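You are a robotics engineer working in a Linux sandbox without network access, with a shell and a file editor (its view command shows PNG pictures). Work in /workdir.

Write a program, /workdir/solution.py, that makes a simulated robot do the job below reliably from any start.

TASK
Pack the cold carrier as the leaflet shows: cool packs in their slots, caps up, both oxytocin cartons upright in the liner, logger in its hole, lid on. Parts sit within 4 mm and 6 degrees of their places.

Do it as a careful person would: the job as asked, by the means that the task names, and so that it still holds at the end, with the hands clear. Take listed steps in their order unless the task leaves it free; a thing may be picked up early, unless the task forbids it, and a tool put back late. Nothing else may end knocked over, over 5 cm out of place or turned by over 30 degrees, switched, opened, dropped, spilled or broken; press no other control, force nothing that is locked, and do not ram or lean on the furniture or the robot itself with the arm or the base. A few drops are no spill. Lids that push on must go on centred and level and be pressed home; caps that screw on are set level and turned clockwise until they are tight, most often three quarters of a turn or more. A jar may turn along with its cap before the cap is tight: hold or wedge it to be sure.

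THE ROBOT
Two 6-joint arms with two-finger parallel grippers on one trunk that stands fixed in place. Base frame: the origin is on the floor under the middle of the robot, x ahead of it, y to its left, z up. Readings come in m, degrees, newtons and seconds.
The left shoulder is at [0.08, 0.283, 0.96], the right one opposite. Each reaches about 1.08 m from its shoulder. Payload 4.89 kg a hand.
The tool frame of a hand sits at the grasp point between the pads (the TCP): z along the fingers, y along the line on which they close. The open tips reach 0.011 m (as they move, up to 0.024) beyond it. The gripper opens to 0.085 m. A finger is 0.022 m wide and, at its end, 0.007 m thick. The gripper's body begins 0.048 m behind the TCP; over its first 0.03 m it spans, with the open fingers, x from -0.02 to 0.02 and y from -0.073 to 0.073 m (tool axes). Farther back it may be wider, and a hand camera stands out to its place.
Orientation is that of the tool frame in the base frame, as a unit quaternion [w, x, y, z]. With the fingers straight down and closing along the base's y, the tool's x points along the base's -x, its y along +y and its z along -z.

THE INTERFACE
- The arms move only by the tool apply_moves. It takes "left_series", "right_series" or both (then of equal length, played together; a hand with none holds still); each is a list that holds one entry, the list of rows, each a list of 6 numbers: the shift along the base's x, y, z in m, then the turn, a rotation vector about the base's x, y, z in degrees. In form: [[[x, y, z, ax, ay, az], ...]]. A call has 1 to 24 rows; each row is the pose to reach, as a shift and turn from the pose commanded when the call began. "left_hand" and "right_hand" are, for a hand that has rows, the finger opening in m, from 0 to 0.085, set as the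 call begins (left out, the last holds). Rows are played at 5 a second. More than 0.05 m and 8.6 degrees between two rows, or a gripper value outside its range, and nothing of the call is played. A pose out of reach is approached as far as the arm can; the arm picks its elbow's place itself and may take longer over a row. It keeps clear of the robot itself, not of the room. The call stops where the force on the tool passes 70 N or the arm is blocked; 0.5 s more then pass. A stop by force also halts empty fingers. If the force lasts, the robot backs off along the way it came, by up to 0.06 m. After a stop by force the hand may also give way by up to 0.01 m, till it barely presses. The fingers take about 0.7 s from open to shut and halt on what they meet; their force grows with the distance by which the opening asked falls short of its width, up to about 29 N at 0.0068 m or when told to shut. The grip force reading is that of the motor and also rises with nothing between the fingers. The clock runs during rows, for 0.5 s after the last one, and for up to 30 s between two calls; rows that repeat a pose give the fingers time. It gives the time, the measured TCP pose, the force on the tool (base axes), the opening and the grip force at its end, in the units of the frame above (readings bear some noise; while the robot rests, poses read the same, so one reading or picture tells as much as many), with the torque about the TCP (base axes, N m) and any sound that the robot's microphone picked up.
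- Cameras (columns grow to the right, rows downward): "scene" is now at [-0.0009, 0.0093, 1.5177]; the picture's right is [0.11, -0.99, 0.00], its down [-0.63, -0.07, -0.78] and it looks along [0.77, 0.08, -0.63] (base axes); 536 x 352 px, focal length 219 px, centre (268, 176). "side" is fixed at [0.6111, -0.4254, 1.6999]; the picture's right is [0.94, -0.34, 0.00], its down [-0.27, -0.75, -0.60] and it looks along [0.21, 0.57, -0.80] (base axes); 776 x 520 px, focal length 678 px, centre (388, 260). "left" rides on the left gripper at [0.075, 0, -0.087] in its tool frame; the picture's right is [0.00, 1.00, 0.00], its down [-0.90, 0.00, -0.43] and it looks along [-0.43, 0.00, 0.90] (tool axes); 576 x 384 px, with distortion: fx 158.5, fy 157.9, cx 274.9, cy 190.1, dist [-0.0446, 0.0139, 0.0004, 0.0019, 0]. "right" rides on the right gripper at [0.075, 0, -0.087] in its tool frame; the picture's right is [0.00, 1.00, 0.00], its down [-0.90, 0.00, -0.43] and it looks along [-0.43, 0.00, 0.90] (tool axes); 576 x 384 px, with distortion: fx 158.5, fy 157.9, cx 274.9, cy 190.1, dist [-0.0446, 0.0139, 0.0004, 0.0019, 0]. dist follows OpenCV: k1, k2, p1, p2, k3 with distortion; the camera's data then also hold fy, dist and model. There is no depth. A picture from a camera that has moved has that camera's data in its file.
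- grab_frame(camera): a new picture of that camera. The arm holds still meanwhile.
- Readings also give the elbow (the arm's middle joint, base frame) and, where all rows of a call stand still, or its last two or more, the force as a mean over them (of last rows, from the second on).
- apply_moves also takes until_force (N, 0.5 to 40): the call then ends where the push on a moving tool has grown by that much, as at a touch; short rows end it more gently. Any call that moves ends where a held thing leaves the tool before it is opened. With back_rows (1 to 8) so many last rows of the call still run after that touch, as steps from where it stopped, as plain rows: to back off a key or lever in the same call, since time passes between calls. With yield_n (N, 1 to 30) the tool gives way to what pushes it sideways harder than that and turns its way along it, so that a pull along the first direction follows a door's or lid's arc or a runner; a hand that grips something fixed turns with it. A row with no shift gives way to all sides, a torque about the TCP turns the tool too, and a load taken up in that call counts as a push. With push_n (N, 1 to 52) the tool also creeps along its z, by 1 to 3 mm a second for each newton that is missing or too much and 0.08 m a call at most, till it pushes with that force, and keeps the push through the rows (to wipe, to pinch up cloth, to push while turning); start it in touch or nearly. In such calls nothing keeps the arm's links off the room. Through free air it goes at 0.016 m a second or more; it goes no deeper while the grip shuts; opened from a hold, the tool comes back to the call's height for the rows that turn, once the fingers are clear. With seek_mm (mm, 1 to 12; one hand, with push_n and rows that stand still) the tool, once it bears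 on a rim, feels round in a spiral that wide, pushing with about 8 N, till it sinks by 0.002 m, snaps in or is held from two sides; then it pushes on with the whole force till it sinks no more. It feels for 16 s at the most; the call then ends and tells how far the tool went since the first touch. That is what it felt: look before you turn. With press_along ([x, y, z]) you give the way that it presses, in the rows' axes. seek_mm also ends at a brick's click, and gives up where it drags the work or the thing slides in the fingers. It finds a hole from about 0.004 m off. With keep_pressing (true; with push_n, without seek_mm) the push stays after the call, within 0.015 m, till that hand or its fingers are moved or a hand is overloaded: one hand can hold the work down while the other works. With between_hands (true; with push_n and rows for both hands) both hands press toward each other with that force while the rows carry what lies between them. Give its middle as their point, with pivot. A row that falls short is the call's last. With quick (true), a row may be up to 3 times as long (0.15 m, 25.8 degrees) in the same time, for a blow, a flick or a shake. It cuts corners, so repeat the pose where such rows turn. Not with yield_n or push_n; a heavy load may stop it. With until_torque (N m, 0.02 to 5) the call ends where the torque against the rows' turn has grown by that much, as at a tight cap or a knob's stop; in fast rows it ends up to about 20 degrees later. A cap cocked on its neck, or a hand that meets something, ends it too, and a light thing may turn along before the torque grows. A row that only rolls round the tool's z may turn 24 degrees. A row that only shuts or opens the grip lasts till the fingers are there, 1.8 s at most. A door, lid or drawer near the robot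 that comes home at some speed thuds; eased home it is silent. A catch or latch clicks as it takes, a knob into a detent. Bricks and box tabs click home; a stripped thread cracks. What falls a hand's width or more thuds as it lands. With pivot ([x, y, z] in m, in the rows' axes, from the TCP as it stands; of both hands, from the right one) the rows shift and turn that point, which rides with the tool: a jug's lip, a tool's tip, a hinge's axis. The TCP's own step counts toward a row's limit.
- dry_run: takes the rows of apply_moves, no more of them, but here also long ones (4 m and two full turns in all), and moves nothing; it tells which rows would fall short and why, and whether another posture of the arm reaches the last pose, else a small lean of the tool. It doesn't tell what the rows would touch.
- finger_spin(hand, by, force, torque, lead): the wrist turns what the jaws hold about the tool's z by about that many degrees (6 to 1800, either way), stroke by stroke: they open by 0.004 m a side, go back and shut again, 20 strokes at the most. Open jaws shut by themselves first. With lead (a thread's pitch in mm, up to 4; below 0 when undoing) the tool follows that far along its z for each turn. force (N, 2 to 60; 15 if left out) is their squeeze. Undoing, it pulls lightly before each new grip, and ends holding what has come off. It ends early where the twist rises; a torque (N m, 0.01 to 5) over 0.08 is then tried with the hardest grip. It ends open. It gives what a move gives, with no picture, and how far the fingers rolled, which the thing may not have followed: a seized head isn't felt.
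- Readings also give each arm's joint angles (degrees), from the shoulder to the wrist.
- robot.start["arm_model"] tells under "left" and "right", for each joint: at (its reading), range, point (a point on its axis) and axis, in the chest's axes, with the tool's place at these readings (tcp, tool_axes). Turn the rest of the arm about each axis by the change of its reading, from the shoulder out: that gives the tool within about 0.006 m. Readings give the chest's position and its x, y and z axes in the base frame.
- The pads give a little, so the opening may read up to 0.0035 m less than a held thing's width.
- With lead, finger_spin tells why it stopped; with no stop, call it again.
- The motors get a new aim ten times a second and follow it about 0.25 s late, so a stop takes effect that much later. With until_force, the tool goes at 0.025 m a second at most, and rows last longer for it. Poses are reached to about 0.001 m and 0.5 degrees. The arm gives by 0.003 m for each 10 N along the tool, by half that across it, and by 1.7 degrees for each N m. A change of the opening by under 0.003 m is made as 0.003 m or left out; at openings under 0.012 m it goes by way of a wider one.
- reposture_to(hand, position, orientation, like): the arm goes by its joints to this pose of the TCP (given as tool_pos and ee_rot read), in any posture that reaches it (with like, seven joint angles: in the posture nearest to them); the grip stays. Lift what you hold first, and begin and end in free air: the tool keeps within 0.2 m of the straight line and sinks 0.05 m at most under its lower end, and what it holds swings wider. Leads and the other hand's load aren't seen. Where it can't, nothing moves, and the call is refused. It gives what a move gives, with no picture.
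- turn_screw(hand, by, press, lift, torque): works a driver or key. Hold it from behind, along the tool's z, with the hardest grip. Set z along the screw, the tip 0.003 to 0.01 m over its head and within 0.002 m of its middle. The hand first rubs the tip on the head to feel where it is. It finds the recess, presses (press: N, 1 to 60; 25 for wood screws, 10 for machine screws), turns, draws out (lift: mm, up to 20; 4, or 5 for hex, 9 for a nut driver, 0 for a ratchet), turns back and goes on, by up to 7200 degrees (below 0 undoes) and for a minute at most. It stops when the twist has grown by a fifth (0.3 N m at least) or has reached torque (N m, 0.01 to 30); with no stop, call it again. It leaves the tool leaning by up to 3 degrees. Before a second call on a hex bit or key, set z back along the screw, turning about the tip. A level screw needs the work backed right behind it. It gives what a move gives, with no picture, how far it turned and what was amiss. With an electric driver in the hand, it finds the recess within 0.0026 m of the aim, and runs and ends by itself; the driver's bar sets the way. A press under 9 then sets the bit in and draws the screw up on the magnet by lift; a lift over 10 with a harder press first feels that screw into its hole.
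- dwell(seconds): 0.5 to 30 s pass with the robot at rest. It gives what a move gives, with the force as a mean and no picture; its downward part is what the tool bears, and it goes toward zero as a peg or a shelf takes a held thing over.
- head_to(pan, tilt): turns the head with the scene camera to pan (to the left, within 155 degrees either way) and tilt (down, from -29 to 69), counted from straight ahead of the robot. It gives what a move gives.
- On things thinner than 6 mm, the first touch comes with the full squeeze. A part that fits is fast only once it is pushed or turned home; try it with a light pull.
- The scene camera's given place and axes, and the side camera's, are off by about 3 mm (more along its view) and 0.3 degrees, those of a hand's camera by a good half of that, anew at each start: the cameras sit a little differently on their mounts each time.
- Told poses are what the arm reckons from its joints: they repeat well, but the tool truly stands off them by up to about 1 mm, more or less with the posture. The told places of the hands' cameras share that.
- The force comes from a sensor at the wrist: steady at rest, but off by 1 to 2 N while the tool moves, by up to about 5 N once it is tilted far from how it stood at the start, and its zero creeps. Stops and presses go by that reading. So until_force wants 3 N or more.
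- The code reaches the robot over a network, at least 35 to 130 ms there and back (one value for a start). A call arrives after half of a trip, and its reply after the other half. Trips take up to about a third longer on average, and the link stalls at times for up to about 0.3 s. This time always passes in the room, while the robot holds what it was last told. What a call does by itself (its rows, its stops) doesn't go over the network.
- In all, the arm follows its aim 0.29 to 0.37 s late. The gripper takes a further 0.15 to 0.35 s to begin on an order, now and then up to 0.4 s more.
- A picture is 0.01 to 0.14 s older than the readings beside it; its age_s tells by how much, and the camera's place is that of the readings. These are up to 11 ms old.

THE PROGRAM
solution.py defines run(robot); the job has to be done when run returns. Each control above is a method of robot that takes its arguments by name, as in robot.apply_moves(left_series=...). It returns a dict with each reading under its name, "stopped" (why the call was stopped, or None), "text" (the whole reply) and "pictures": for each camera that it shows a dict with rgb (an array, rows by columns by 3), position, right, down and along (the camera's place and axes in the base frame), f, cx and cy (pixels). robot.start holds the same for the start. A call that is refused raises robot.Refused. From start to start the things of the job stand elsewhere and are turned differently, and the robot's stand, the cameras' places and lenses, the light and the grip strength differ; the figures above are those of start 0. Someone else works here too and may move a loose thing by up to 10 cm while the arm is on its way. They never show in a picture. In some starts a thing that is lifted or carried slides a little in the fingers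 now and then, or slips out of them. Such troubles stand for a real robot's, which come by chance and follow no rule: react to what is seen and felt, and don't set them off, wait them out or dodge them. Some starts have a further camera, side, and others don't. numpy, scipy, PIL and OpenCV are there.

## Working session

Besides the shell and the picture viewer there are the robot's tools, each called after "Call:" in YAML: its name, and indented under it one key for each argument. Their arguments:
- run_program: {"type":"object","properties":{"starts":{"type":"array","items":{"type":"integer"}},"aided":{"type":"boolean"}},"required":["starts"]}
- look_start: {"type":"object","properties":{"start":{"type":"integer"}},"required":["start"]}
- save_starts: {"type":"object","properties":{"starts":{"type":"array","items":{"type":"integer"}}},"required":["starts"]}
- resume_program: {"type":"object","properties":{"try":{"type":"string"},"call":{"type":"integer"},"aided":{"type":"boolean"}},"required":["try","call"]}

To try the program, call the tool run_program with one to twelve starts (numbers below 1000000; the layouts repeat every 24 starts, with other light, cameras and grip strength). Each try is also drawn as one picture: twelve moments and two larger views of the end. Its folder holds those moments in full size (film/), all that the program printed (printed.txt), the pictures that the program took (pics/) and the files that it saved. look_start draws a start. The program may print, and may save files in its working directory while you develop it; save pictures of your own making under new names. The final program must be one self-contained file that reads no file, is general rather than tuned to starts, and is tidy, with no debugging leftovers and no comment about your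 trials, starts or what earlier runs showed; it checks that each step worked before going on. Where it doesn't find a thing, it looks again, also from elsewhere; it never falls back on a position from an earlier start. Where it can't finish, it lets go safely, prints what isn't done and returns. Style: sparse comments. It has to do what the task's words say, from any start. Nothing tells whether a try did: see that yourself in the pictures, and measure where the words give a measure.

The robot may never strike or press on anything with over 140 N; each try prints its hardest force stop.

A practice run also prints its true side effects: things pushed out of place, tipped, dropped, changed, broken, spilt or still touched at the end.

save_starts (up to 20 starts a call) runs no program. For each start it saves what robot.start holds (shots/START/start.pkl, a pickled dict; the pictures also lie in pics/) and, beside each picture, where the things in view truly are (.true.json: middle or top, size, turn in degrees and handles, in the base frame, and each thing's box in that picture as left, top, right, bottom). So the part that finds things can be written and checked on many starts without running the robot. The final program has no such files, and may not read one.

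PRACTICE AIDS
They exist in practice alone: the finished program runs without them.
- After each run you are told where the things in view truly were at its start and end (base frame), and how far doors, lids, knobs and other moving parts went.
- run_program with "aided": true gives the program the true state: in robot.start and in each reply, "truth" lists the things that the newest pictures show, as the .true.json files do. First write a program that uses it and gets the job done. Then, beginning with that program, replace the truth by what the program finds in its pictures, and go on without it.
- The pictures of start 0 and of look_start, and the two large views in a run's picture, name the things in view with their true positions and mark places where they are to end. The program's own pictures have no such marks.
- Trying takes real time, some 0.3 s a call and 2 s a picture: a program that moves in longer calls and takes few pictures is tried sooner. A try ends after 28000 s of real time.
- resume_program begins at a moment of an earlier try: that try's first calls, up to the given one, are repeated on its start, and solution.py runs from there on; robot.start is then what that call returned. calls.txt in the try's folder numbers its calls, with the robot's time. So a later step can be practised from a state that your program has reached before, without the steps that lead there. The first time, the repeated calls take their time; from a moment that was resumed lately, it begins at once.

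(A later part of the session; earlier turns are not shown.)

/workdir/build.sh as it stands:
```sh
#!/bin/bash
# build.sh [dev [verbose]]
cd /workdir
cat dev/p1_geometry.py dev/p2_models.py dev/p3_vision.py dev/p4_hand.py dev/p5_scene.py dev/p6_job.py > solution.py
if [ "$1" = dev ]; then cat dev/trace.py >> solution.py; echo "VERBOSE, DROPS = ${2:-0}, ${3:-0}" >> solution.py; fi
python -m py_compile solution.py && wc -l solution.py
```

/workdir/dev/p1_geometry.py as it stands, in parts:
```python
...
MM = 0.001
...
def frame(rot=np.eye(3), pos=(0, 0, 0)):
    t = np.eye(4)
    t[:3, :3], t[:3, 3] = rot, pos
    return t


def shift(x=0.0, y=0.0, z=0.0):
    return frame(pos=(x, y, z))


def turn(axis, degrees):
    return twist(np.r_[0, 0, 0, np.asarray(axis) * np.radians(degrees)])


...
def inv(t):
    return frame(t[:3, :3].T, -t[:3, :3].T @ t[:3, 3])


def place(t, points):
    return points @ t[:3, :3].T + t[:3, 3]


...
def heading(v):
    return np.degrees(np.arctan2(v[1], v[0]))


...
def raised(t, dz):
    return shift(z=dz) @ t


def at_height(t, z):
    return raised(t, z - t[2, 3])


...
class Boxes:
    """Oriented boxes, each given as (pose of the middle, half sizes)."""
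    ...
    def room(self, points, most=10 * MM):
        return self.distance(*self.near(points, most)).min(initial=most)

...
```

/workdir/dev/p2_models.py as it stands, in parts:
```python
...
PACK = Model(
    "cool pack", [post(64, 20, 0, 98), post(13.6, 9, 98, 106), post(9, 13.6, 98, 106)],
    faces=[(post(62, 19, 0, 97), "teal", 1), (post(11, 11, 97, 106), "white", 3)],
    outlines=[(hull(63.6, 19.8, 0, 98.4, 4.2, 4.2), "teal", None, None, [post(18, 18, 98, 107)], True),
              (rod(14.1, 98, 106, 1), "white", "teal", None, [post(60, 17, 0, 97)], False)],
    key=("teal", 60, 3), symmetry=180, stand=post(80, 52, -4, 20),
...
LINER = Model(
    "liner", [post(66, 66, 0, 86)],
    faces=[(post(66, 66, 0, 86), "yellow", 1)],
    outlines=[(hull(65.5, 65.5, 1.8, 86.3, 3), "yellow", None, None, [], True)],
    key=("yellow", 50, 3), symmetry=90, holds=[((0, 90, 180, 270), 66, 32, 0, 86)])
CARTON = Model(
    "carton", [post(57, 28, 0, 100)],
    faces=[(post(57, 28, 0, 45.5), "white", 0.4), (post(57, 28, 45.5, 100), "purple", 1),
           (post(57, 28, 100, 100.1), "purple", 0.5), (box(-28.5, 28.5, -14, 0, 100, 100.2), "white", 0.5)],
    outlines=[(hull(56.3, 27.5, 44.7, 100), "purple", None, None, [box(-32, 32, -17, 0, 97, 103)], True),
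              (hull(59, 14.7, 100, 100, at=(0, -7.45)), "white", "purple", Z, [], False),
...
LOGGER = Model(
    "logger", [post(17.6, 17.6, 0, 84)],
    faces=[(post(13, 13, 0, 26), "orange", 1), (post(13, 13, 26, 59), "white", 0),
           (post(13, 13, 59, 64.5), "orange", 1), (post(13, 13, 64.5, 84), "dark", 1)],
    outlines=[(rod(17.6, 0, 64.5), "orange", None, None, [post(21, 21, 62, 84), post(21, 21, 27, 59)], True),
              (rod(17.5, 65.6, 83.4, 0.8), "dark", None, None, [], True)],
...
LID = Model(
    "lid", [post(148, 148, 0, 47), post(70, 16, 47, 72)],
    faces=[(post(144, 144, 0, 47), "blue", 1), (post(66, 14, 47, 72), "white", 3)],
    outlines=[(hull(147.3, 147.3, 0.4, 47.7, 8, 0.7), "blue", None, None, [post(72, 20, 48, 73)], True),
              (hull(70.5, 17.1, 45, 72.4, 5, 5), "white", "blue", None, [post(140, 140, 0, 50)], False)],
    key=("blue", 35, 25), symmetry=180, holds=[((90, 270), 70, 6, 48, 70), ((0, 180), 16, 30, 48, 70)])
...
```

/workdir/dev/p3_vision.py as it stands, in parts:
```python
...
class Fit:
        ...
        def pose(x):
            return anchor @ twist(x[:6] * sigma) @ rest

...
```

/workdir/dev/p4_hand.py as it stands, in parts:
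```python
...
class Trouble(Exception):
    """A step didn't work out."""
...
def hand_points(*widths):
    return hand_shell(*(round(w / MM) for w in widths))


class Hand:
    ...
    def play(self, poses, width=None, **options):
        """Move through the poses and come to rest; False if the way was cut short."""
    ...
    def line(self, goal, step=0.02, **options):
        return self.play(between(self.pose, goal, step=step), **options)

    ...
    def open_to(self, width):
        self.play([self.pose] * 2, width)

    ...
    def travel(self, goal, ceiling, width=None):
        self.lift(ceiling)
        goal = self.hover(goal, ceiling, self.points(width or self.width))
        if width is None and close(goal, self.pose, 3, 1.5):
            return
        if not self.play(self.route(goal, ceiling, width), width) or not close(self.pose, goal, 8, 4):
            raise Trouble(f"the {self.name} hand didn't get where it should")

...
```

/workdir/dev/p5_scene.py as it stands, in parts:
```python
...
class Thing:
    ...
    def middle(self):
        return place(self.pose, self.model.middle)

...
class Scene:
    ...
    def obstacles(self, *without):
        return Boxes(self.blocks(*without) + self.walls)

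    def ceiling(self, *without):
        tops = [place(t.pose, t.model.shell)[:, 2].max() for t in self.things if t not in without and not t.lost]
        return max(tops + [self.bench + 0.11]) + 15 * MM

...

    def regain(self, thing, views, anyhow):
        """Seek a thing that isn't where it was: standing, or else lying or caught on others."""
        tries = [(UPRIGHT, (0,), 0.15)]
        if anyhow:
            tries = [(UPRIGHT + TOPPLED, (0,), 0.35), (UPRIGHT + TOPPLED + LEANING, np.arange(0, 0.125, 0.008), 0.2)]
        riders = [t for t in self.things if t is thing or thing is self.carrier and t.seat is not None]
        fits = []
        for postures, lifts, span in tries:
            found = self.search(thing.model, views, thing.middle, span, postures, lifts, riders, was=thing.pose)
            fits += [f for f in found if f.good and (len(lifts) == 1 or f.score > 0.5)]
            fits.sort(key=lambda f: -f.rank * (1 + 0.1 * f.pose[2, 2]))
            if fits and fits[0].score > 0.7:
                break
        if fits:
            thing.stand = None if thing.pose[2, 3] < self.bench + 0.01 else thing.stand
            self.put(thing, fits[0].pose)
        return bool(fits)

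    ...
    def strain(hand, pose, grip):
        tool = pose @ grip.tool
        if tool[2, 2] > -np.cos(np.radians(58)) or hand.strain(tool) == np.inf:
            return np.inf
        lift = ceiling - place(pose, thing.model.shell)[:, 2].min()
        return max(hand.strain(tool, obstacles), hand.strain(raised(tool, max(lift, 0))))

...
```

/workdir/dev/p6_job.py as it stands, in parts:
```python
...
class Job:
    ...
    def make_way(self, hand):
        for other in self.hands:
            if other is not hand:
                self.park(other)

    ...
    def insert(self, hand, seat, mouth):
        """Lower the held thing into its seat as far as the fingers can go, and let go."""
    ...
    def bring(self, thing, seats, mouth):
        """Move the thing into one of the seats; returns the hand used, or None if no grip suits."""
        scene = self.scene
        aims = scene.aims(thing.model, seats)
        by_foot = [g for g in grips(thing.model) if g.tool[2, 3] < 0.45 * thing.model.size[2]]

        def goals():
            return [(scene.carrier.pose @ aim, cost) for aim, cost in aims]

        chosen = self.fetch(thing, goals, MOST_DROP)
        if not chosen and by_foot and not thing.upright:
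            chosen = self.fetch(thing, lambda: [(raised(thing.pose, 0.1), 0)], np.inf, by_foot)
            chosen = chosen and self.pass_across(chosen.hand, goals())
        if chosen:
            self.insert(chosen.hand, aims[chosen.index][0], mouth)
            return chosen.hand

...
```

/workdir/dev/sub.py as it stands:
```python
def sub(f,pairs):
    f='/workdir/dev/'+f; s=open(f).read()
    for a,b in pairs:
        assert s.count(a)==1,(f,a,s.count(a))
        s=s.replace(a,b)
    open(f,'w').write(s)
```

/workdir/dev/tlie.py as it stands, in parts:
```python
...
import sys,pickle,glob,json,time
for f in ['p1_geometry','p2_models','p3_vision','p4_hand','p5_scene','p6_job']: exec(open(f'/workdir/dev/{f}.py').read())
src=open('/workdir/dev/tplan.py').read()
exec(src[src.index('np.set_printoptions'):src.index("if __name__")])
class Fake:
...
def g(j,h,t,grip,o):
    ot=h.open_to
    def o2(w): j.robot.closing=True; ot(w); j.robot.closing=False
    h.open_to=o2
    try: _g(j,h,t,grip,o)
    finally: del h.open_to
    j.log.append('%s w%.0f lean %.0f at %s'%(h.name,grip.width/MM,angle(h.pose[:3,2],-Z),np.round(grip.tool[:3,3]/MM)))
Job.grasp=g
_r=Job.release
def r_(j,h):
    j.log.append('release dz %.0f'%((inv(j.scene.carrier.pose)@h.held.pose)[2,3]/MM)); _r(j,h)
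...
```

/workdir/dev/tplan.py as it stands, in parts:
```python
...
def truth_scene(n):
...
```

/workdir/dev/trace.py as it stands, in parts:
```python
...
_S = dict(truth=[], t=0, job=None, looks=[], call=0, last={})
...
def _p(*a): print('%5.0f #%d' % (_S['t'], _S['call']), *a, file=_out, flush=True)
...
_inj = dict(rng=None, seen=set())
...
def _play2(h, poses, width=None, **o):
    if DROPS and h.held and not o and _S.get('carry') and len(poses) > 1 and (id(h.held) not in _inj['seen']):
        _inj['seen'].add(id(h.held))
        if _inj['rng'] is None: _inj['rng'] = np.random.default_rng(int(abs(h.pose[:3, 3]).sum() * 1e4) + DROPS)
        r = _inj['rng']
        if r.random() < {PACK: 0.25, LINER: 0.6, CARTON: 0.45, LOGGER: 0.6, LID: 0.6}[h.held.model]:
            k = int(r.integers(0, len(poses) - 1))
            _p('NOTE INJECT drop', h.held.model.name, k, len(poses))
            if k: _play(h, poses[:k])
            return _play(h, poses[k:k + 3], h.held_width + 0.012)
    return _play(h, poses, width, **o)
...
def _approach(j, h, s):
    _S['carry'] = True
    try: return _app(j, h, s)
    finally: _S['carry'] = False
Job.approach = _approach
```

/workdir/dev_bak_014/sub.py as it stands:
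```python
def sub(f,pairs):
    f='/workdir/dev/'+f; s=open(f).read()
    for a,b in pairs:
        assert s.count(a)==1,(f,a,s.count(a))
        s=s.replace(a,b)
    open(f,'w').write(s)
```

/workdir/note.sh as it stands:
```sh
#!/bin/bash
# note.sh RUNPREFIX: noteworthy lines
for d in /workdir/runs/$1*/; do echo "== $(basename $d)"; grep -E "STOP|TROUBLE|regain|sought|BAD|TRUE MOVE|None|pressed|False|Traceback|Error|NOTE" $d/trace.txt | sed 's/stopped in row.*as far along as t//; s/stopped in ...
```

```bash
cd /workdir && python - <<'EOF'
import sys; sys.path.insert(0,'/workdir/dev')
from sub import sub
sub('p6_job.py',[("""        finally:
            scene.other_hand = []
""","""        finally:
            scene.other_hand = []
            if giver.held:
                thing.pose = giver.pose @ giver.grip
"""),
("if not chosen and by_foot and not thing.upright:","if not chosen and by_foot and abs(thing.pose[2, 2]) < 0.9:")])
EOF
python - <<'EOF'
import sys
src=open('/workdir/dev/tplan.py').read(); exec(src[:src.index("if __name__")])
for n in range(0,24,2):
    sc=truth_scene(n); print(n,[(t.model.name[:5],np.round(t.middle[:2],2).tolist()) for t in sc.things])
EOF
(timeout 500 python dev/tlie.py 2 pack 4 5 6 7 8 9 10 11 12 13 2>&1 | cut -c1-220 > /tmp/a.txt &) ; timeout 500 python dev/tlie.py 1 liner,lid 0 1 2 3 4 5 2>&1 | cut -c1-320; cat /tmp/a.txt
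```

```text
0 [('carri', [0.74, 0.08]), ('cool ', [0.7, 0.24]), ('cool ', [0.76, 0.24]), ('cool ', [0.81, 0.24]), ('cool ', [0.86, 0.24]), ('liner', [0.72, -0.08]), ('carto', [0.8, -0.17]), ('carto', [0.82, -0.08]), ('logge', [0.92, 0.12]), ('lid', [0.93, -0.07])]
2 [('carri', [0.75, 0.1]), ('cool ', [0.69, 0.24]), ('cool ', [0.74, 0.25]), ('cool ', [0.79, 0.26]), ('cool ', [0.84, 0.26]), ('liner', [0.72, -0.06]), ('carto', [0.78, -0.17]), ('carto', [0.8, -0.09]), ('logge', [0.94, 0.12]), ('lid', [0.94, -0.01])]
4 [('carri', [0.74, 0.05]), ('cool ', [0.72, 0.26]), ('cool ', [0.77, 0.24]), ('cool ', [0.82, 0.23]), ('cool ', [0.87, 0.21]), ('liner', [0.73, -0.09]), ('carto', [0.76, -0.17]), ('carto', [0.8, -0.1]), ('logge', [0.97, 0.13]), ('lid', [0.92, -0.03])]
6 [('carri', [0.75, 0.09]), ('cool ', [0.68, 0.25]), ('cool ', [0.74, 0.25]), ('cool ', [0.79, 0.24]), ('cool ', [0.84, 0.24]), ('liner', [0.74, -0.05]), ('carto', [0.71, -0.18]), ('carto', [0.8, -0.1]), ('logge', [0.91, 0.19]), ('lid', [0.91, -0.11])]
8 [('carri', [0.75, 0.08]), ('cool ', [0.74, 0.24]), ('cool ', [0.8, 0.24]), ('cool ', [0.85, 0.24]), ('cool ', [0.9, 0.25]), ('liner', [0.73, -0.08]), ('carto', [0.76, -0.17]), ('carto', [0.82, -0.1]), ('logge', [0.9, 0.11]), ('lid', [0.94, -0.07])]
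10 [('carri', [0.76, 0.08]), ('cool ', [0.72, 0.22]), ('cool ', [0.77, 0.23]), ('cool ', [0.82, 0.24]), ('cool ', [0.87, 0.25]), ('liner', [0.7, -0.08]), ('carto', [0.74, -0.17]), ('carto', [0.78, -0.1]), ('logge', [0.93, 0.07]), ('lid', [0.92, -0.12])]
12 [('carri', [0.74, 0.1]), ('cool ', [0.74, 0.26]), ('cool ', [0.79, 0.26]), ('cool ', [0.84, 0.25]), ('cool ', [0.9, 0.25]), ('liner', [0.7, -0.07]), ('carto', [0.83, -0.19]), ('carto', [0.78, -0.04]), ('logge', [0.9, 0.13]), ('lid', [0.92, -0.05])]
14 [('carri', [0.75, 0.05]), ('cool ', [0.79, 0.24]), ('cool ', [0.84, 0.24]), ('cool ', [0.9, 0.25]), ('cool ', [0.95, 0.26]), ('liner', [0.71, -0.1]), ('carto', [0.7, -0.17]), ('carto', [0.79, -0.08]), ('logge', [0.88, 0.13]), ('lid', [0.93, -0.07])]
16 [('carri', [0.76, 0.07]), ('cool ', [0.74, 0.24]), ('cool ', [0.8, 0.24]), ('cool ', [0.85, 0.24]), ('cool ', [0.9, 0.24]), ('liner', [0.7, -0.09]), ('carto', [0.71, -0.17]), ('carto', [0.8, -0.08]), ('logge', [0.92, 0.12]), ('lid', [0.93, -0.07])]
18 [('carri', [0.75, 0.04]), ('cool ', [0.7, 0.21]), ('cool ', [0.75, 0.21]), ('cool ', [0.8, 0.22]), ('cool ', [0.86, 0.22]), ('liner', [0.7, -0.08]), ('carto', [0.77, -0.18]), ('carto', [0.85, -0.13]), ('logge', [0.93, 0.18]), ('lid', [0.94, 0.0])]
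20 [('carri', [0.75, 0.07]), ('cool ', [0.76, 0.26]), ('cool ', [0.81, 0.26]), ('cool ', [0.86, 0.25]), ('cool ', [0.91, 0.25]), ('liner', [0.73, -0.08]), ('carto', [0.79, -0.18]), ('carto', [0.8, -0.1]), ('logge', [0.89, 0.09]), ('lid', [0.92, -0.11])]
22 [('carri', [0.75, 0.07]), ('cool ', [0.71, 0.25]), ('cool ', [0.76, 0.25]), ('cool ', [0.81, 0.25]), ('cool ', [0.86, 0.25]), ('liner', [0.71, -0.09]), ('carto', [0.76, -0.17]), ('carto', [0.79, -0.08]), ('logge', [0.88, 0.05]), ('lid', [0.93, -0.08])]
0 liner k 0 [ 0.73 -0.06] OK 2s least 51 ['left w66 lean 45 at [ 0. 26. 88.]', 'release dz 45']
0 lid k 4 [0.91 0.06] FAIL 11s least 404 ['REARRANGE', "TROUBLE the lid can't be gripped", 'REARRANGE', "TROUBLE the lid can't be gripped", 'REARRANGE', "TROUBLE the lid can't be gripped", 'REARRANGE', "TROUBLE the lid can't be gripped", 'REARRANGE', "TROUBLE the lid can't be gripped"]
1 liner k 2 [ 0.71 -0.11] OK 8s least 50 ['left w66 lean 30 at [-37.   0.  34.]', 'right w66 lean 50 at [22. -0. 93.]', 'release dz 40']
1 lid k 4 [0.93 0.05] FAIL 8s least 309 ['REARRANGE', "TROUBLE the lid can't be gripped", 'REARRANGE', "TROUBLE the lid can't be gripped", 'REARRANGE', "TROUBLE the lid can't be gripped", 'REARRANGE', "TROUBLE the lid can't be gripped", 'REARRANGE', "TROUBLE the lid can't be gripped"]
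2 liner k 3 [ 0.75 -0.05] OK 11s least 20 ['REARRANGE', 'left w66 lean 5 at [29.  0. 59.]', 'release dz 30', 'left w66 lean 10 at [29.  0. 29.]', 'right w66 lean 44 at [ 0. 23. 92.]', 'release dz 41']
2 lid k 3 [0.97 0.01] OK 0s least 401 ['left w16 lean 35 at [30.  0. 72.]', 'release dz 84']
3 liner k 2 [0.98 0.13] FAIL 4s least 223 ['REARRANGE', 'left w18 lean 15 at [-0. -4. 85.]', 'release dz -3', 'REARRANGE', 'right w70 lean 30 at [-0. -4. 70.]', 'release dz -3', 'REARRANGE', "TROUBLE the liner can't be gripped", 'REARRANGE', "TROUBLE the liner can't be gripped", 'REARRANGE', "TROUBLE the liner can't be
3 lid k 1 [ 0.7  -0.12] OK 1s least 21 ['left w70 lean 55 at [-0. -3. 66.]', 'release dz 84']
4 liner k 3 [ 0.73 -0.11] OK 2s least 4 ['left w66 lean 40 at [21. -0. 91.]', 'release dz 42']
4 lid k 0 [ 0.83 -0.13] OK 1s least 247 ['left w70 lean 40 at [ 0.  4. 66.]', 'release dz 84']
5 liner k 0 [0.91 0.13] OK 5s least 11 ['left w66 lean 25 at [ 0. 28. 31.]', 'right w66 lean 51 at [-26.   0.  90.]', 'release dz 44']
5 lid k 0 [ 0.93 -0.04] FAIL 4s least 407 ['REARRANGE', "TROUBLE the lid can't be gripped", 'REARRANGE', "TROUBLE the lid can't be gripped", 'REARRANGE', "TROUBLE the lid can't be gripped", 'REARRANGE', "TROUBLE the lid can't be gripped", 'REARRANGE', "TROUBLE the lid can't be gripped"]
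4 cool pack k 1 [0.7  0.17] OK 5s least 48 ['left w64 lean 15 at [ -0. -15.   9.]', 'right w64 lean 30 at [-0. -3. 93.]', 'release dz 23']
5 cool pack k 0 [0.96 0.12] OK 3s least 13 ['left w64 lean 25 at [ 0. 18. 43.]', 'right w64 lean 30 at [ 0.  4. 95.]', 'release dz 22']
6 cool pack k 1 [0.94 0.06] FAIL 6s least 238 ['REARRANGE', 'right w70 lean 20 at [-0. -2. 65.]', 'release dz -3', 'REARRANGE', 'left w18 lean 15 at [-2. -3. 85.]', 'release dz -3', 'REARRANGE', "TROUBLE the cool pack ca
7 cool pack k 0 [0.96 0.06] OK 5s least 29 ['REARRANGE', 'right w70 lean 30 at [-0. -3. 67.]', 'release dz -3', 'REARRANGE', 'left w18 lean 20 at [-0. -5. 85.]', 'release dz -3', 'left w64 lean 45 at [ 0. 15. 23.]', 'rig
8 cool pack k 1 [0.98 0.07] FAIL 2s least 327 ['REARRANGE', 'right w70 lean 30 at [-0. -3. 67.]', 'release dz -3', 'REARRANGE', 'left w18 lean 20 at [-0. -5. 85.]', 'release dz -3', 'REARRANGE', "TROUBLE the cool pack ca
9 cool pack k 0 [0.95 0.  ] OK 2s least 120 ['REARRANGE', 'right w70 lean 20 at [-0. -2. 65.]', 'release dz -3', 'right w64 lean 35 at [ 0. 17. 58.]', 'release dz 57']
10 cool pack k 1 [0.89 0.14] OK 3s least 30 ['left w64 lean 5 at [ -0. -16.  32.]', 'right w64 lean 30 at [-0. -1. 94.]', 'release dz 21']
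11 cool pack k 1 [0.91 0.11] FAIL 5s least 105 ['REARRANGE', 'left w18 lean 30 at [ 3. -5. 83.]', 'release dz -3', 'REARRANGE', 'left w64 lean 35 at [-0. -3. 91.]', 'release dz -3', 'REARRANGE', 'left w64 lean 30 at [-0.
12 cool pack k 1 [ 0.79 -0.14] OK 2s least 193 ['right w64 lean 50 at [ -0. -14.  97.]', 'release dz 19']
13 cool pack k 0 [0.92 0.16] OK 6s least 17 ['REARRANGE', 'left w64 lean 5 at [-0. -1. 94.]', 'release dz -3', 'REARRANGE', 'left w18 lean 30 at [-3. -5. 83.]', 'release dz -3', 'left w64 lean 30 at [ 0. 18. 40.]', 'righ
```

View /workdir/start0/pics/000_side.png

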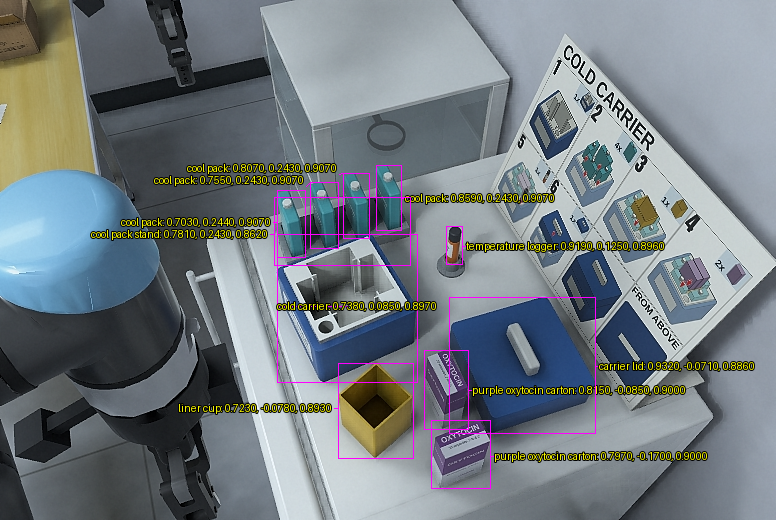

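```bash
cd /workdir && (timeout 560 python dev/tcol.py 014 > /tmp/a.txt 2>&1 &) ; timeout 560 python dev/tcol.py 015_start0 015_start1 015_start20 015_start21 015_start23 015_start3 015_start4 2>&1 | cut -c1-200; sleep 5; cut -c1-200 /tmp/a.txt
```

```text
015_start0 14 13s [[], []] [('carton', '[-1.8  1.8  3. ]', 0)]
015_start12 14 16s [['cool pack'], []] [('carton', '[-0.6  0.5  2.3]', 0)]
015_start14 14 19s [['carton', 'cool pack'], []] [('lid', '[ 0.8 -1.3 -1.5]', 0)]
015_start16 14 16s [['cool pack'], []] []
015_start18 14 15s [['cool pack'], []] [('carton', '[-0.  -1.5 -1.5]', 0)]
015_start19 14 14s [['carton'], []] [('lid', '[ 1.  -0.8 -2. ]', 0)]
015_start20 14 12s [[], []] [('carton', '[ 0.7 -1.6 -2.3]', 0)]
015_start21 14 15s [['carton'], []] [('logger', '[-0.1  1.5  1.4]', 0)]
015_start23 14 13s [[], []] [('carton', '[-0.7 -0.6  2. ]', 0)]
015_start3 14 12s [[], []] []
015_start4 14 12s [[], []] [('carton', '[-2.   1.8  3.7]', 0)]
014_start12 14 16s [['cool pack'], []] [('lid', '[-1.  -1.6  1. ]', -1), ('carton', '[-0.7  0.3  2.5]', 0), ('carton', '[-0.5  0.4  2.1]', 0), ('cool pack', '[ 0.  -0.   0.2]', -3)]
014_start13 14 13s [[], []] [('carton', '[ 2.  -1.2  0. ]', 1), ('liner', '[ 0.3 -1.2 -1.7]', 1)]
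014_start14 14 19s [['carton', 'cool pack'], []] [('lid', '[ 0.8 -1.2 -1.6]', 0)]
014_start15 14 13s [[], []] [('lid', '[ 2.2 -1.3 -1.1]', 0)]
014_start16 14 15s [['cool pack'], []] []
014_start17 14 15s [['cool pack'], []] [('carton', '[-1.2  1.9  3. ]', 0)]
014_start18 14 15s [['cool pack'], []] []
014_start19 14 15s [['carton'], []] [('lid', '[ 1.3 -0.9 -2.5]', 0)]
014_start5 14 12s [[], []] [('carton', '[-0.7  0.6  2. ]', 0)]
014_start6 14 12s [[], []] []
014_start7 14 11s [[], []] [('logger', '[-0.7 -0.8 -1.9]', 0)]
```

```bash
cd /workdir && ./build.sh dev 1 1
```

```text
1718 solution.py
```

Call:
run_program:
  starts: [10,22,25,26]
  aided: true

```text
start 10: the program ran to its end; ended at 450 s after 221 calls; force stops 0; side effects: none; picture: runs/017_start10/film.png
truly, at the start (base frame, m): cold carrier middle [0.759, 0.08, 0.897], turned -87.0 degrees; cool pack middle [0.716, 0.22, 0.907], turned -79.0 degrees; cool pack middle [0.767, 0.23, 0.907], turned -79.0 degrees; cool pack middle [0.818, 0.24, 0.907], turned -79.0 degrees; cool pack middle [0.869, 0.25, 0.907], turned -79.0 degrees; liner cup middle [0.697, -0.076, 0.893], turned -100.0 degrees; purple oxytocin carton middle [0.742, -0.173, 0.9], turned 18.0 degrees; purple oxytocin carton middle [0.782, -0.099, 0.9], turned -73.0 degrees; temperature logger middle [0.929, 0.071, 0.896], turned -107.0 degrees; carrier lid middle [0.922, -0.116, 0.886], turned -88.0 degrees; cool pack stand middle [0.792, 0.235, 0.862], turned -79.0 degrees
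truly, at the end (base frame, m): cold carrier middle [0.759, 0.08, 0.897], turned -87.0 degrees; cool pack middle [0.712, 0.078, 0.917], turned -87.0 degrees; cool pack middle [0.761, 0.033, 0.917], turned -177.0 degrees; cool pack middle [0.757, 0.126, 0.917], turned -177.0 degrees; cool pack middle [0.806, 0.083, 0.917], turned -87.0 degrees; liner cup middle [0.759, 0.08, 0.907], turned 93.0 degrees; purple oxytocin carton middle [0.744, 0.078, 0.918], turned -87.0 degrees; purple oxytocin carton middle [0.774, 0.081, 0.918], turned -87.0 degrees; temperature logger middle [0.712, 0.029, 0.926], turned -45.0 degrees; carrier lid middle [0.759, 0.079, 0.972], turned -87.0 degrees
Trying again: the lid has left the fingers

start 22: the program ran to its end; ended at 302 s after 91 calls; force stops 0; side effects: cc pack1 on the floor; picture: runs/017_start22/film.png
truly, at the start (base frame, m): cold carrier middle [0.747, 0.07, 0.897], turned -102.0 degrees; cool pack middle [0.709, 0.252, 0.907], turned -89.0 degrees; cool pack middle [0.761, 0.252, 0.907], turned -89.0 degrees; cool pack middle [0.813, 0.253, 0.907], turned -89.0 degrees; cool pack middle [0.865, 0.253, 0.907], turned -89.0 degrees; liner cup middle [0.707, -0.09, 0.893], turned -73.0 degrees; purple oxytocin carton middle [0.76, -0.169, 0.9], turned 2.0 degrees; purple oxytocin carton middle [0.793, -0.078, 0.9], turned -104.0 degrees; temperature logger middle [0.88, 0.052, 0.896], turned -95.0 degrees; carrier lid middle [0.933, -0.078, 0.886], turned -98.0 degrees; cool pack stand middle [0.787, 0.252, 0.862], turned -89.0 degrees
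truly, at the end (base frame, m): cold carrier middle [0.747, 0.07, 0.897], turned -102.0 degrees; cool pack middle [0.523, 1.236, 0.01], turned -115.0 degrees; cool pack middle [0.761, 0.252, 0.907], turned -89.0 degrees; cool pack middle [0.813, 0.252, 0.907], turned -89.0 degrees; cool pack middle [0.865, 0.253, 0.907], turned -89.0 degrees; liner cup middle [0.707, -0.09, 0.893], turned -73.0 degrees; purple oxytocin carton middle [0.76, -0.169, 0.9], turned 2.0 degrees; purple oxytocin carton middle [0.793, -0.078, 0.9], turned -104.0 degrees; temperature logger middle [0.88, 0.052, 0.896], turned -95.0 degrees; carrier lid middle [0.933, -0.078, 0.886], turned -98.0 degrees; cool pack stand middle [0.787, 0.252, 0.862], turned -89.0 degrees
Trying again: the cool pack has left the fingers
Not done (the cool pack wasn't found); still to pack: cool pack, liner, carton, logger, lid

start 25: the program ran to its end; ended at 1185 s after 307 calls; force stops 0; side effects: none; picture: runs/017_start25/film.png
truly, at the start (base frame, m): cold carrier middle [0.758, 0.058, 0.897], turned -84.0 degrees; cool pack middle [0.713, 0.252, 0.907], turned -102.0 degrees; cool pack middle [0.764, 0.241, 0.907], turned -102.0 degrees; cool pack middle [0.815, 0.23, 0.907], turned -102.0 degrees; cool pack middle [0.866, 0.219, 0.907], turned -102.0 degrees; liner cup middle [0.712, -0.087, 0.893], turned -100.0 degrees; purple oxytocin carton middle [0.699, -0.192, 0.9], turned 3.0 degrees; purple oxytocin carton middle [0.788, -0.101, 0.9], turned -79.0 degrees; temperature logger middle [0.951, 0.152, 0.896], turned -72.0 degrees; carrier lid middle [0.932, -0.079, 0.886], turned -88.0 degrees
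truly, at the end (base frame, m): cold carrier middle [0.758, 0.058, 0.897], turned -84.0 degrees; cool pack middle [0.712, 0.053, 0.917], turned -84.0 degrees; cool pack middle [0.753, 0.104, 0.917], turned -174.0 degrees; cool pack middle [0.805, 0.064, 0.917], turned -84.0 degrees; cool pack middle [0.764, 0.011, 0.917], turned -174.0 degrees; liner cup middle [0.758, 0.058, 0.907], turned -84.0 degrees; purple oxytocin carton middle [0.742, 0.056, 0.918], turned -83.0 degrees; purple oxytocin carton middle [0.774, 0.058, 0.918], turned -84.0 degrees; temperature logger middle [0.842, 0.092, 0.859], turned -175.0 degrees; carrier lid middle [0.92, -0.079, 0.886], turned -29.0 degrees; cool pack stand middle [0.789, 0.236, 0.862], turned -102.0 degrees
Trying again: the logger has left the fingers
Trying again: the logger can't be gripped
Trying again: the logger can't be gripped
Trying again: the logger can't be gripped
Trying again: the logger can't be gripped
Trying again: the logger can't be gripped
Trying again: the logger can't be gripped
Trying again: the logger can't be gripped
Trying again: the logger can't be gripped
Trying again: the logger can't be gripped
Trying again: the logger can't be gripped
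Trying again: the logger can't be gripped
Trying again: the logger can't be gripped
Trying again: the logger can't be gripped
Trying again: the logger can't be gripped
Trying again: the logger can't be gripped
Trying again: the logger can't be gripped
Trying again: the logger can't be gripped
Trying again: the logger can't be gripped
Not done (a logger wouldn't go in); still to pack: logger, lid

start 26: the program ran to its end; ended at 335 s after 126 calls; force stops 0; side effects: cc pack3 on the floor; picture: runs/017_start26/film.png
truly, at the start (base frame, m): cold carrier middle [0.748, 0.095, 0.897], turned -74.0 degrees; cool pack middle [0.688, 0.245, 0.907], turned -84.0 degrees; cool pack middle [0.74, 0.25, 0.907], turned -84.0 degrees; cool pack middle [0.791, 0.256, 0.907], turned -84.0 degrees; cool pack middle [0.843, 0.261, 0.907], turned -84.0 degrees; liner cup middle [0.716, -0.06, 0.893], turned -101.0 degrees; purple oxytocin carton middle [0.781, -0.167, 0.9], turned 16.0 degrees; purple oxytocin carton middle [0.804, -0.091, 0.9], turned -101.0 degrees; temperature logger middle [0.938, 0.118, 0.896], turned -110.0 degrees; carrier lid middle [0.936, -0.008, 0.886], turned -96.0 degrees
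truly, at the end (base frame, m): cold carrier middle [0.748, 0.095, 0.897], turned -74.0 degrees; cool pack middle [0.793, 0.107, 0.917], turned -74.0 degrees; cool pack middle [0.703, 0.082, 0.917], turned -75.0 degrees; cool pack middle [0.451, 0.468, 0.01], turned 162.0 degrees; cool pack middle [0.843, 0.261, 0.907], turned -84.0 degrees; liner cup middle [0.716, -0.06, 0.893], turned -101.0 degrees; purple oxytocin carton middle [0.781, -0.167, 0.9], turned 16.0 degrees; purple oxytocin carton middle [0.804, -0.091, 0.9], turned -101.0 degrees; temperature logger middle [0.938, 0.118, 0.896], turned -110.0 degrees; carrier lid middle [0.936, -0.008, 0.886], turned -96.0 degrees; cool pack stand middle [0.766, 0.253, 0.862], turned -84.0 degrees
Trying again: the cool pack has left the fingers
Not done (the cool pack wasn't found); still to pack: cool pack, liner, carton, logger, lid
```

```bash
cd /workdir; ./note.sh 017 170 | grep -v "TRUE MOVE" | head -70
```

```text
== 017_start10
   71 #34 collect cool pack False 6.2s ['err [ 0.4 -0.2 -0.1] yaw -0.5 tilt 0.0/0', 'err [0.6 0.2 0. ] yaw 0.4 tilt 0.0/0', 'err [ 0.5 -0.3  0.4] yaw 0.0 tilt 0.0/0'] ['0
  100 #43   held NOTE slid fill 0.93 sup 0.98 n 63 sur 41 ev 61/76 loose [ 0.7 -0.6  5.3] [-0.2  0.3  0.3] took [ 0.7 -0.6  5.3] 6 err [ 0.9  0.1 -0.5] yaw 0.0 tilt 0.3/0
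  113 #49    STOP left  F [-0.2, -0.9, 0.6] w 0.064 z 0.9634 
  134 #62   held NOTE slid fill 0.93 sup 0.98 n 63 sur 15 ev 71/74 loose [ 0.4 -0.4  1.9] [-0.4 -0.2  0.8] took [ 0.4 -0.4  1.9] 6 err [-0.5  0.7  0.1] yaw -0.6 tilt 0.5/
  384 #188 NOTE INJECT drop lid 1 9
  387 #190    STOP right  F [-0.8, 0.5, 1.0] w 0.0826 z 1.0508 heard: thud
  387 #190 TROUBLE the lid has left the fingers
  399 #197 seated lid False 0.0s [112.8  93.7 134.4] [] err [ 22.3  42.3 134.4] yaw -8.0 tilt 0.3/0
  399 #197   regain lid True 4.2s [0.838, -0.071, 0.886] err [ 1.  -1.3 -0.4] yaw 0.1 tilt 0.0/0 ['0.96/1.00', '0.96/1.00', '0.96/1.00', '0.96/1.00']
  399 #197 sought lid
  424 #209   measure carrier d 0.21 fill 0.74 sup 0.46 n 36 BAD err [ 0.4  0.1 -0.1] yaw 0.3 tilt 0.0/0
  432 #214   measure carrier d 0.23 fill 0.50 sup 0.33 n 21 BAD err [ 0.3  0.2 -0.2] yaw -0.1 tilt 0.0/0
  446 #219 pressed
  446 #220   measure carrier d 0.24 fill 0.67 sup 0.00 n 0 BAD err [ 0.5  0.  -0.2] yaw 0.3 tilt 0.0/0
== 017_start22
   92 #41 NOTE INJECT drop cool pack 0 6
   94 #42    STOP left  F [-0.1, 0.2, -0.2] w 0.076 z 1.068 heard: thud
   94 #42 TROUBLE the cool pack has left the fingers
   95 #43    STOP left  F [0.0, 0.3, -0.3] w 0.085 z 1.0967 heard: thud, thud
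  105 #49 seated cool pack False 0.1s [-83.3 -60.3 125.1] [] err [-56.1 -86.6 119.6] yaw -6.8 tilt 0.2/0
  105 #49   regain cool pack False 8.8s [0.705, 0.165, 1.027] err [-56.1 -86.6 119.6] yaw -6.8 tilt 0.2/0 ['0.92/0.67', '0.81/0.67', '0.85/0.62', '0.88/0.57']
  131 #59 seated cool pack False 0.2s [-83.5 -61.7 124.5] [] err [-56.1 -86.6 119.6] yaw -6.8 tilt 0.2/0
  131 #59   regain cool pack False 22.6s [0.705, 0.165, 1.027] err [-56.1 -86.6 119.6] yaw -6.8 tilt 0.2/0 ['0.72/0.75', '0.76/0.60', '0.76/0.34', '0.70/0.35']
  167 #68 seated cool pack False 0.2s [-83.7 -60.6 125. ] [] err [-56.1 -86.6 119.6] yaw -6.8 tilt 0.2/0
  167 #68   regain cool pack False 31.1s [0.705, 0.165, 1.027] err [-56.1 -86.6 119.6] yaw -6.8 tilt 0.2/0 ['0.67/1.00', '0.63/0.70', '0.49/0.80', '0.56/0.68']
  214 #78 seated cool pack False 0.2s [-84.3 -61.2 123.7] [] err [-56.1 -86.6 119.6] yaw -6.8 tilt 0.2/0
  214 #78   regain cool pack False 30.7s [0.705, 0.165, 1.027] err [-56.1 -86.6 119.6] yaw -6.8 tilt 0.2/0 ['0.67/1.00', '0.59/0.53', '0.60/0.50', '0.58/0.48']
  266 #89 seated cool pack False 0.2s [-83.2 -62.1 124.2] [] err [-56.1 -86.6 119.6] yaw -6.8 tilt 0.2/0
  266 #89   regain cool pack False 30.6s [0.705, 0.165, 1.027] err [-56.1 -86.6 119.6] yaw -6.8 tilt 0.2/0 ['0.61/0.76', '0.65/0.62', '0.52/0.69', '0.64/0.55']
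== 017_start25
  324 #161 NOTE INJECT drop logger 3 10
  328 #163    STOP left  F [-0.4, -1.0, -0.3] w 0.0296 z 1.0752 heard: thud
  328 #163 TROUBLE the logger has left the fingers
  341 #170 seated logger False 0.0s [  0.   51.2 134.7] [] err [-32.1 -28.8 168.2] yaw 0.2 tilt 0.2/90
  341 #170   regain logger True 15.5s [0.842, 0.09, 0.877] err [ 0.2 -1.6 18. ] yaw -0.1 tilt 91.6/90 ['0.70/1.00', '0.94/0.71', '0.93/0.68', '0.88/0.68']
  341 #170 sought logger
  341 #170 fetched logger None
  401 #182    STOP right  F [-1.7, 0.2, -1.3] w 0.07 z 0.919 
  406 #186 NOTE set down [0.92, -0.077, 0.85] tilt 0
  406 #186 fetched logger None
  406 #186 TROUBLE the logger can't be gripped
  453 #194 seated logger False 0.0s [-64.9  85.2  27.3] [] err [ 0.2 -1.6 18. ] yaw -0.1 tilt 91.6/90
  453 #194   regain logger True 18.1s [0.843, 0.094, 0.888] err [ 0.9  1.5 29.3] yaw 0.5 tilt 55.3/90 ['0.92/0.59', '0.89/0.60', '0.90/0.59', '0.84/0.63']
  453 #194 sought logger
  453 #194 fetched logger None
  453 #194 TROUBLE the logger can't be gripped
  496 #201 seated logger False 0.0s [-60.8  87.8  14. ] [] err [ 0.9  1.5 29.3] yaw 0.5 tilt 55.3/90
  496 #201   regain logger True 18.6s [0.843, 0.094, 0.886] err [ 0.9  1.7 27.4] yaw 0.1 tilt 55.4/90 ['0.89/0.62', '0.92/0.60', '0.82/0.65', '0.82/0.65']
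  496 #201 sought logger
  496 #201 fetched logger None
  496 #201 TROUBLE the logger can't be gripped
  540 #208 seated logger False 0.0s [-61.   88.1  11.9] [] err [ 0.9  1.7 27.4] yaw 0.1 tilt 55.4/90
  540 #208   regain logger True 18.9s [0.842, 0.091, 0.859] err [ 0.3 -1.4  0. ] yaw -0.3 tilt 90.0/90 ['0.91/0.60', '0.90/0.60', '0.88/0.59', '0.86/0.60']
  540 #208 sought logger
  540 #208 fetched logger None
  540 #208 TROUBLE the logger can't be gripped
  584 #215 seated logger False 0.0s [-65.1  89.8   8.3] [] err [ 0.3 -1.4  0. ] yaw -0.3 tilt 90.0/90
  584 #215   regain logger True 18.5s [0.842, 0.091, 0.859] err [-0. -1.  0.] yaw -0.1 tilt 90.0/90 ['0.88/0.60', '0.90/0.58', '0.87/0.60', '0.91/0.57']
  584 #215 sought logger
  584 #215 fetched logger None
  584 #215 TROUBLE the logger can't be gripped
  627 #222 seated logger False 0.0s [-65.6  89.3   8.3] [] err [-0. -1.  0.] yaw -0.1 tilt 90.0/90
  627 #222   regain logger True 17.9s [0.842, 0.091, 0.859] err [ 0.3 -1.2  0. ] yaw -0.1 tilt 90.0/90 ['0.88/0.59', '0.87/0.59', '0.91/0.57', '0.88/0.57']
  627 #222 sought logger
  627 #222 fetched logger None
  627 #222 TROUBLE the logger can't be gripped
  671 #229 seated logger False 0.0s [-65.3  89.4   8.3] [] err [ 0.3 -1.2  0. ] yaw -0.1 tilt 90.0/90
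  671 #229   regain logger True 19.4s [0.843, 0.091, 0.859] err [ 0.7 -1.1  0. ] yaw -0.3 tilt 90.0/90 ['0.92/0.61', '0.92/0.60', '0.91/0.59', '0.90/0.59']
  671 #229 sought logger
```

View /workdir/runs/017_start25/film.png

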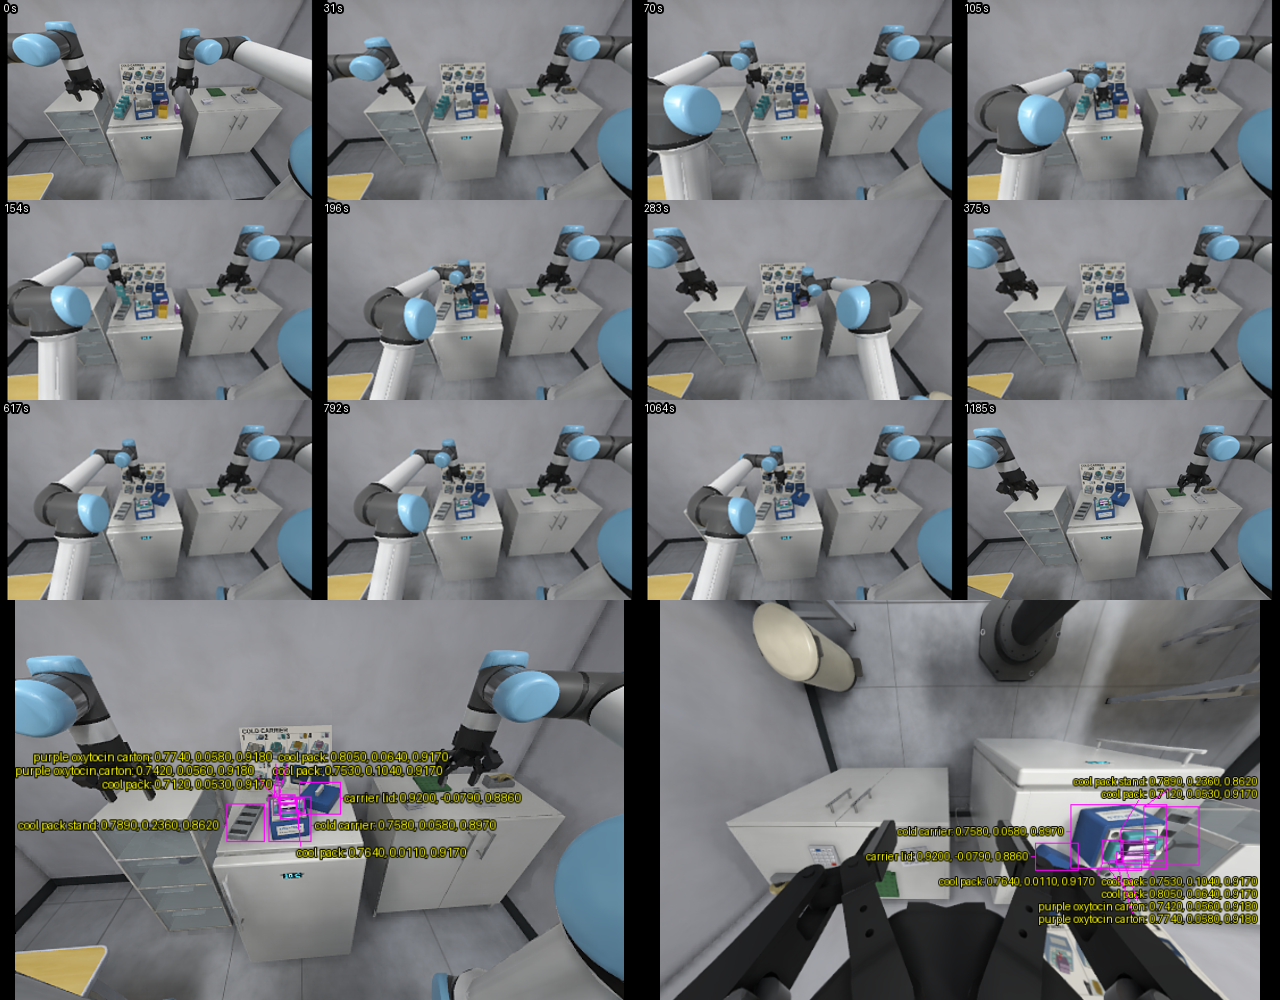

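```bash
cd /workdir && python - <<'EOF'
import sys; sys.path.insert(0,'/workdir/dev')
from sub import sub
sub('p5_scene.py',[("""            fits += [f for f in found if f.good and (len(lifts) == 1 or f.score > 0.5)]
""","""            fits += [f for f in found if f.good and (len(lifts) == 1 or f.score > 0.5 and self.bears(thing, f.pose))]
"""),
("""    def regain(self, thing, views, anyhow):""","""    def bears(self, thing, pose):
        \"\"\"Whether something would hold the thing up in this pose.\"\"\"
        return self.obstacles(thing).room(place(raised(pose, -6 * MM), thing.model.shell)) < 0

    def regain(self, thing, views, anyhow):""")])
s=open('/workdir/dev/trace.py').read()
s=s.replace("if DROPS and h.held and not o","if 0 < DROPS < 100 and h.held and not o")
s=s.replace("""    _S['carry'] = True
    try""","""    _S['carry'] = True
    if DROPS >= 100 and id(h.held) not in _inj['seen']:
        _inj['seen'].add(id(h.held))
        if _inj['rng'] is None: _inj['rng'] = np.random.default_rng(int(abs(h.pose[:3, 3]).sum() * 1e4) + DROPS)
        r = _inj['rng']; sc = j.scene; t = h.held
        if r.random() < {PACK: 0.25, LINER: 0.6, CARTON: 0.45, LOGGER: 0.7, LID: 0.0}[t.model]:
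            blocks = Boxes(sc.blocks(t)); best = []
            for _ in range(1500):
                xy = r.uniform((0.68, -0.2), (0.9, 0.2)); tilt = {PACK: 28, CARTON: 30, LINER: 50, LOGGER: 30}[t.model]
                p = shift(*xy, 0.9) @ turn(Z, r.uniform(0, 360)) @ turn(X, tilt) @ shift(*-t.model.middle)
                p = raised(p, sc.bench + 0.004 - place(p, t.model.shell)[:, 2].min()); tool = p @ inv(h.grip)
                land = at_height(p, sc.bench) ; land = frame(pos=land[:3, 3]) @ turn(Z, heading(p[:3, 0])) @ shift(0, -0.01, 0.03) @ turn(X, 90)
                pts = place(land, t.model.shell)
                if h.strain(tool, sc.obstacles(t)) < 9 and h.strain(raised(tool, 0.12)) < 9 and pts[:, 0].min() > 0.64 and pts[:, 1].min() > -0.2:
                    best.append((min(blocks.room(np.vstack([pts, place(p, t.model.shell)]), 0.015), sc.obstacles(t).room(place(tool, hand_points(h.width + 0.012)), 0.015)), len(best), tool))
            if best and max(best)[0] > 0.002:
                _p('NOTE INJECT topple', t.model.name, max(best)[0])
                tool = max(best)[2]; j.make_way(h); h.travel(tool, sc.ceiling(t)); h.line(tool)
                h.held = None; h.open_to(h.held_width + 0.018); h.play([h.pose] * 4); t.lost = True
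                raise Trouble('injected')
    try""")
open('/workdir/dev/trace.py','w').write(s)
EOF
./build.sh dev 1 101
```

```text
1741 solution.py
```

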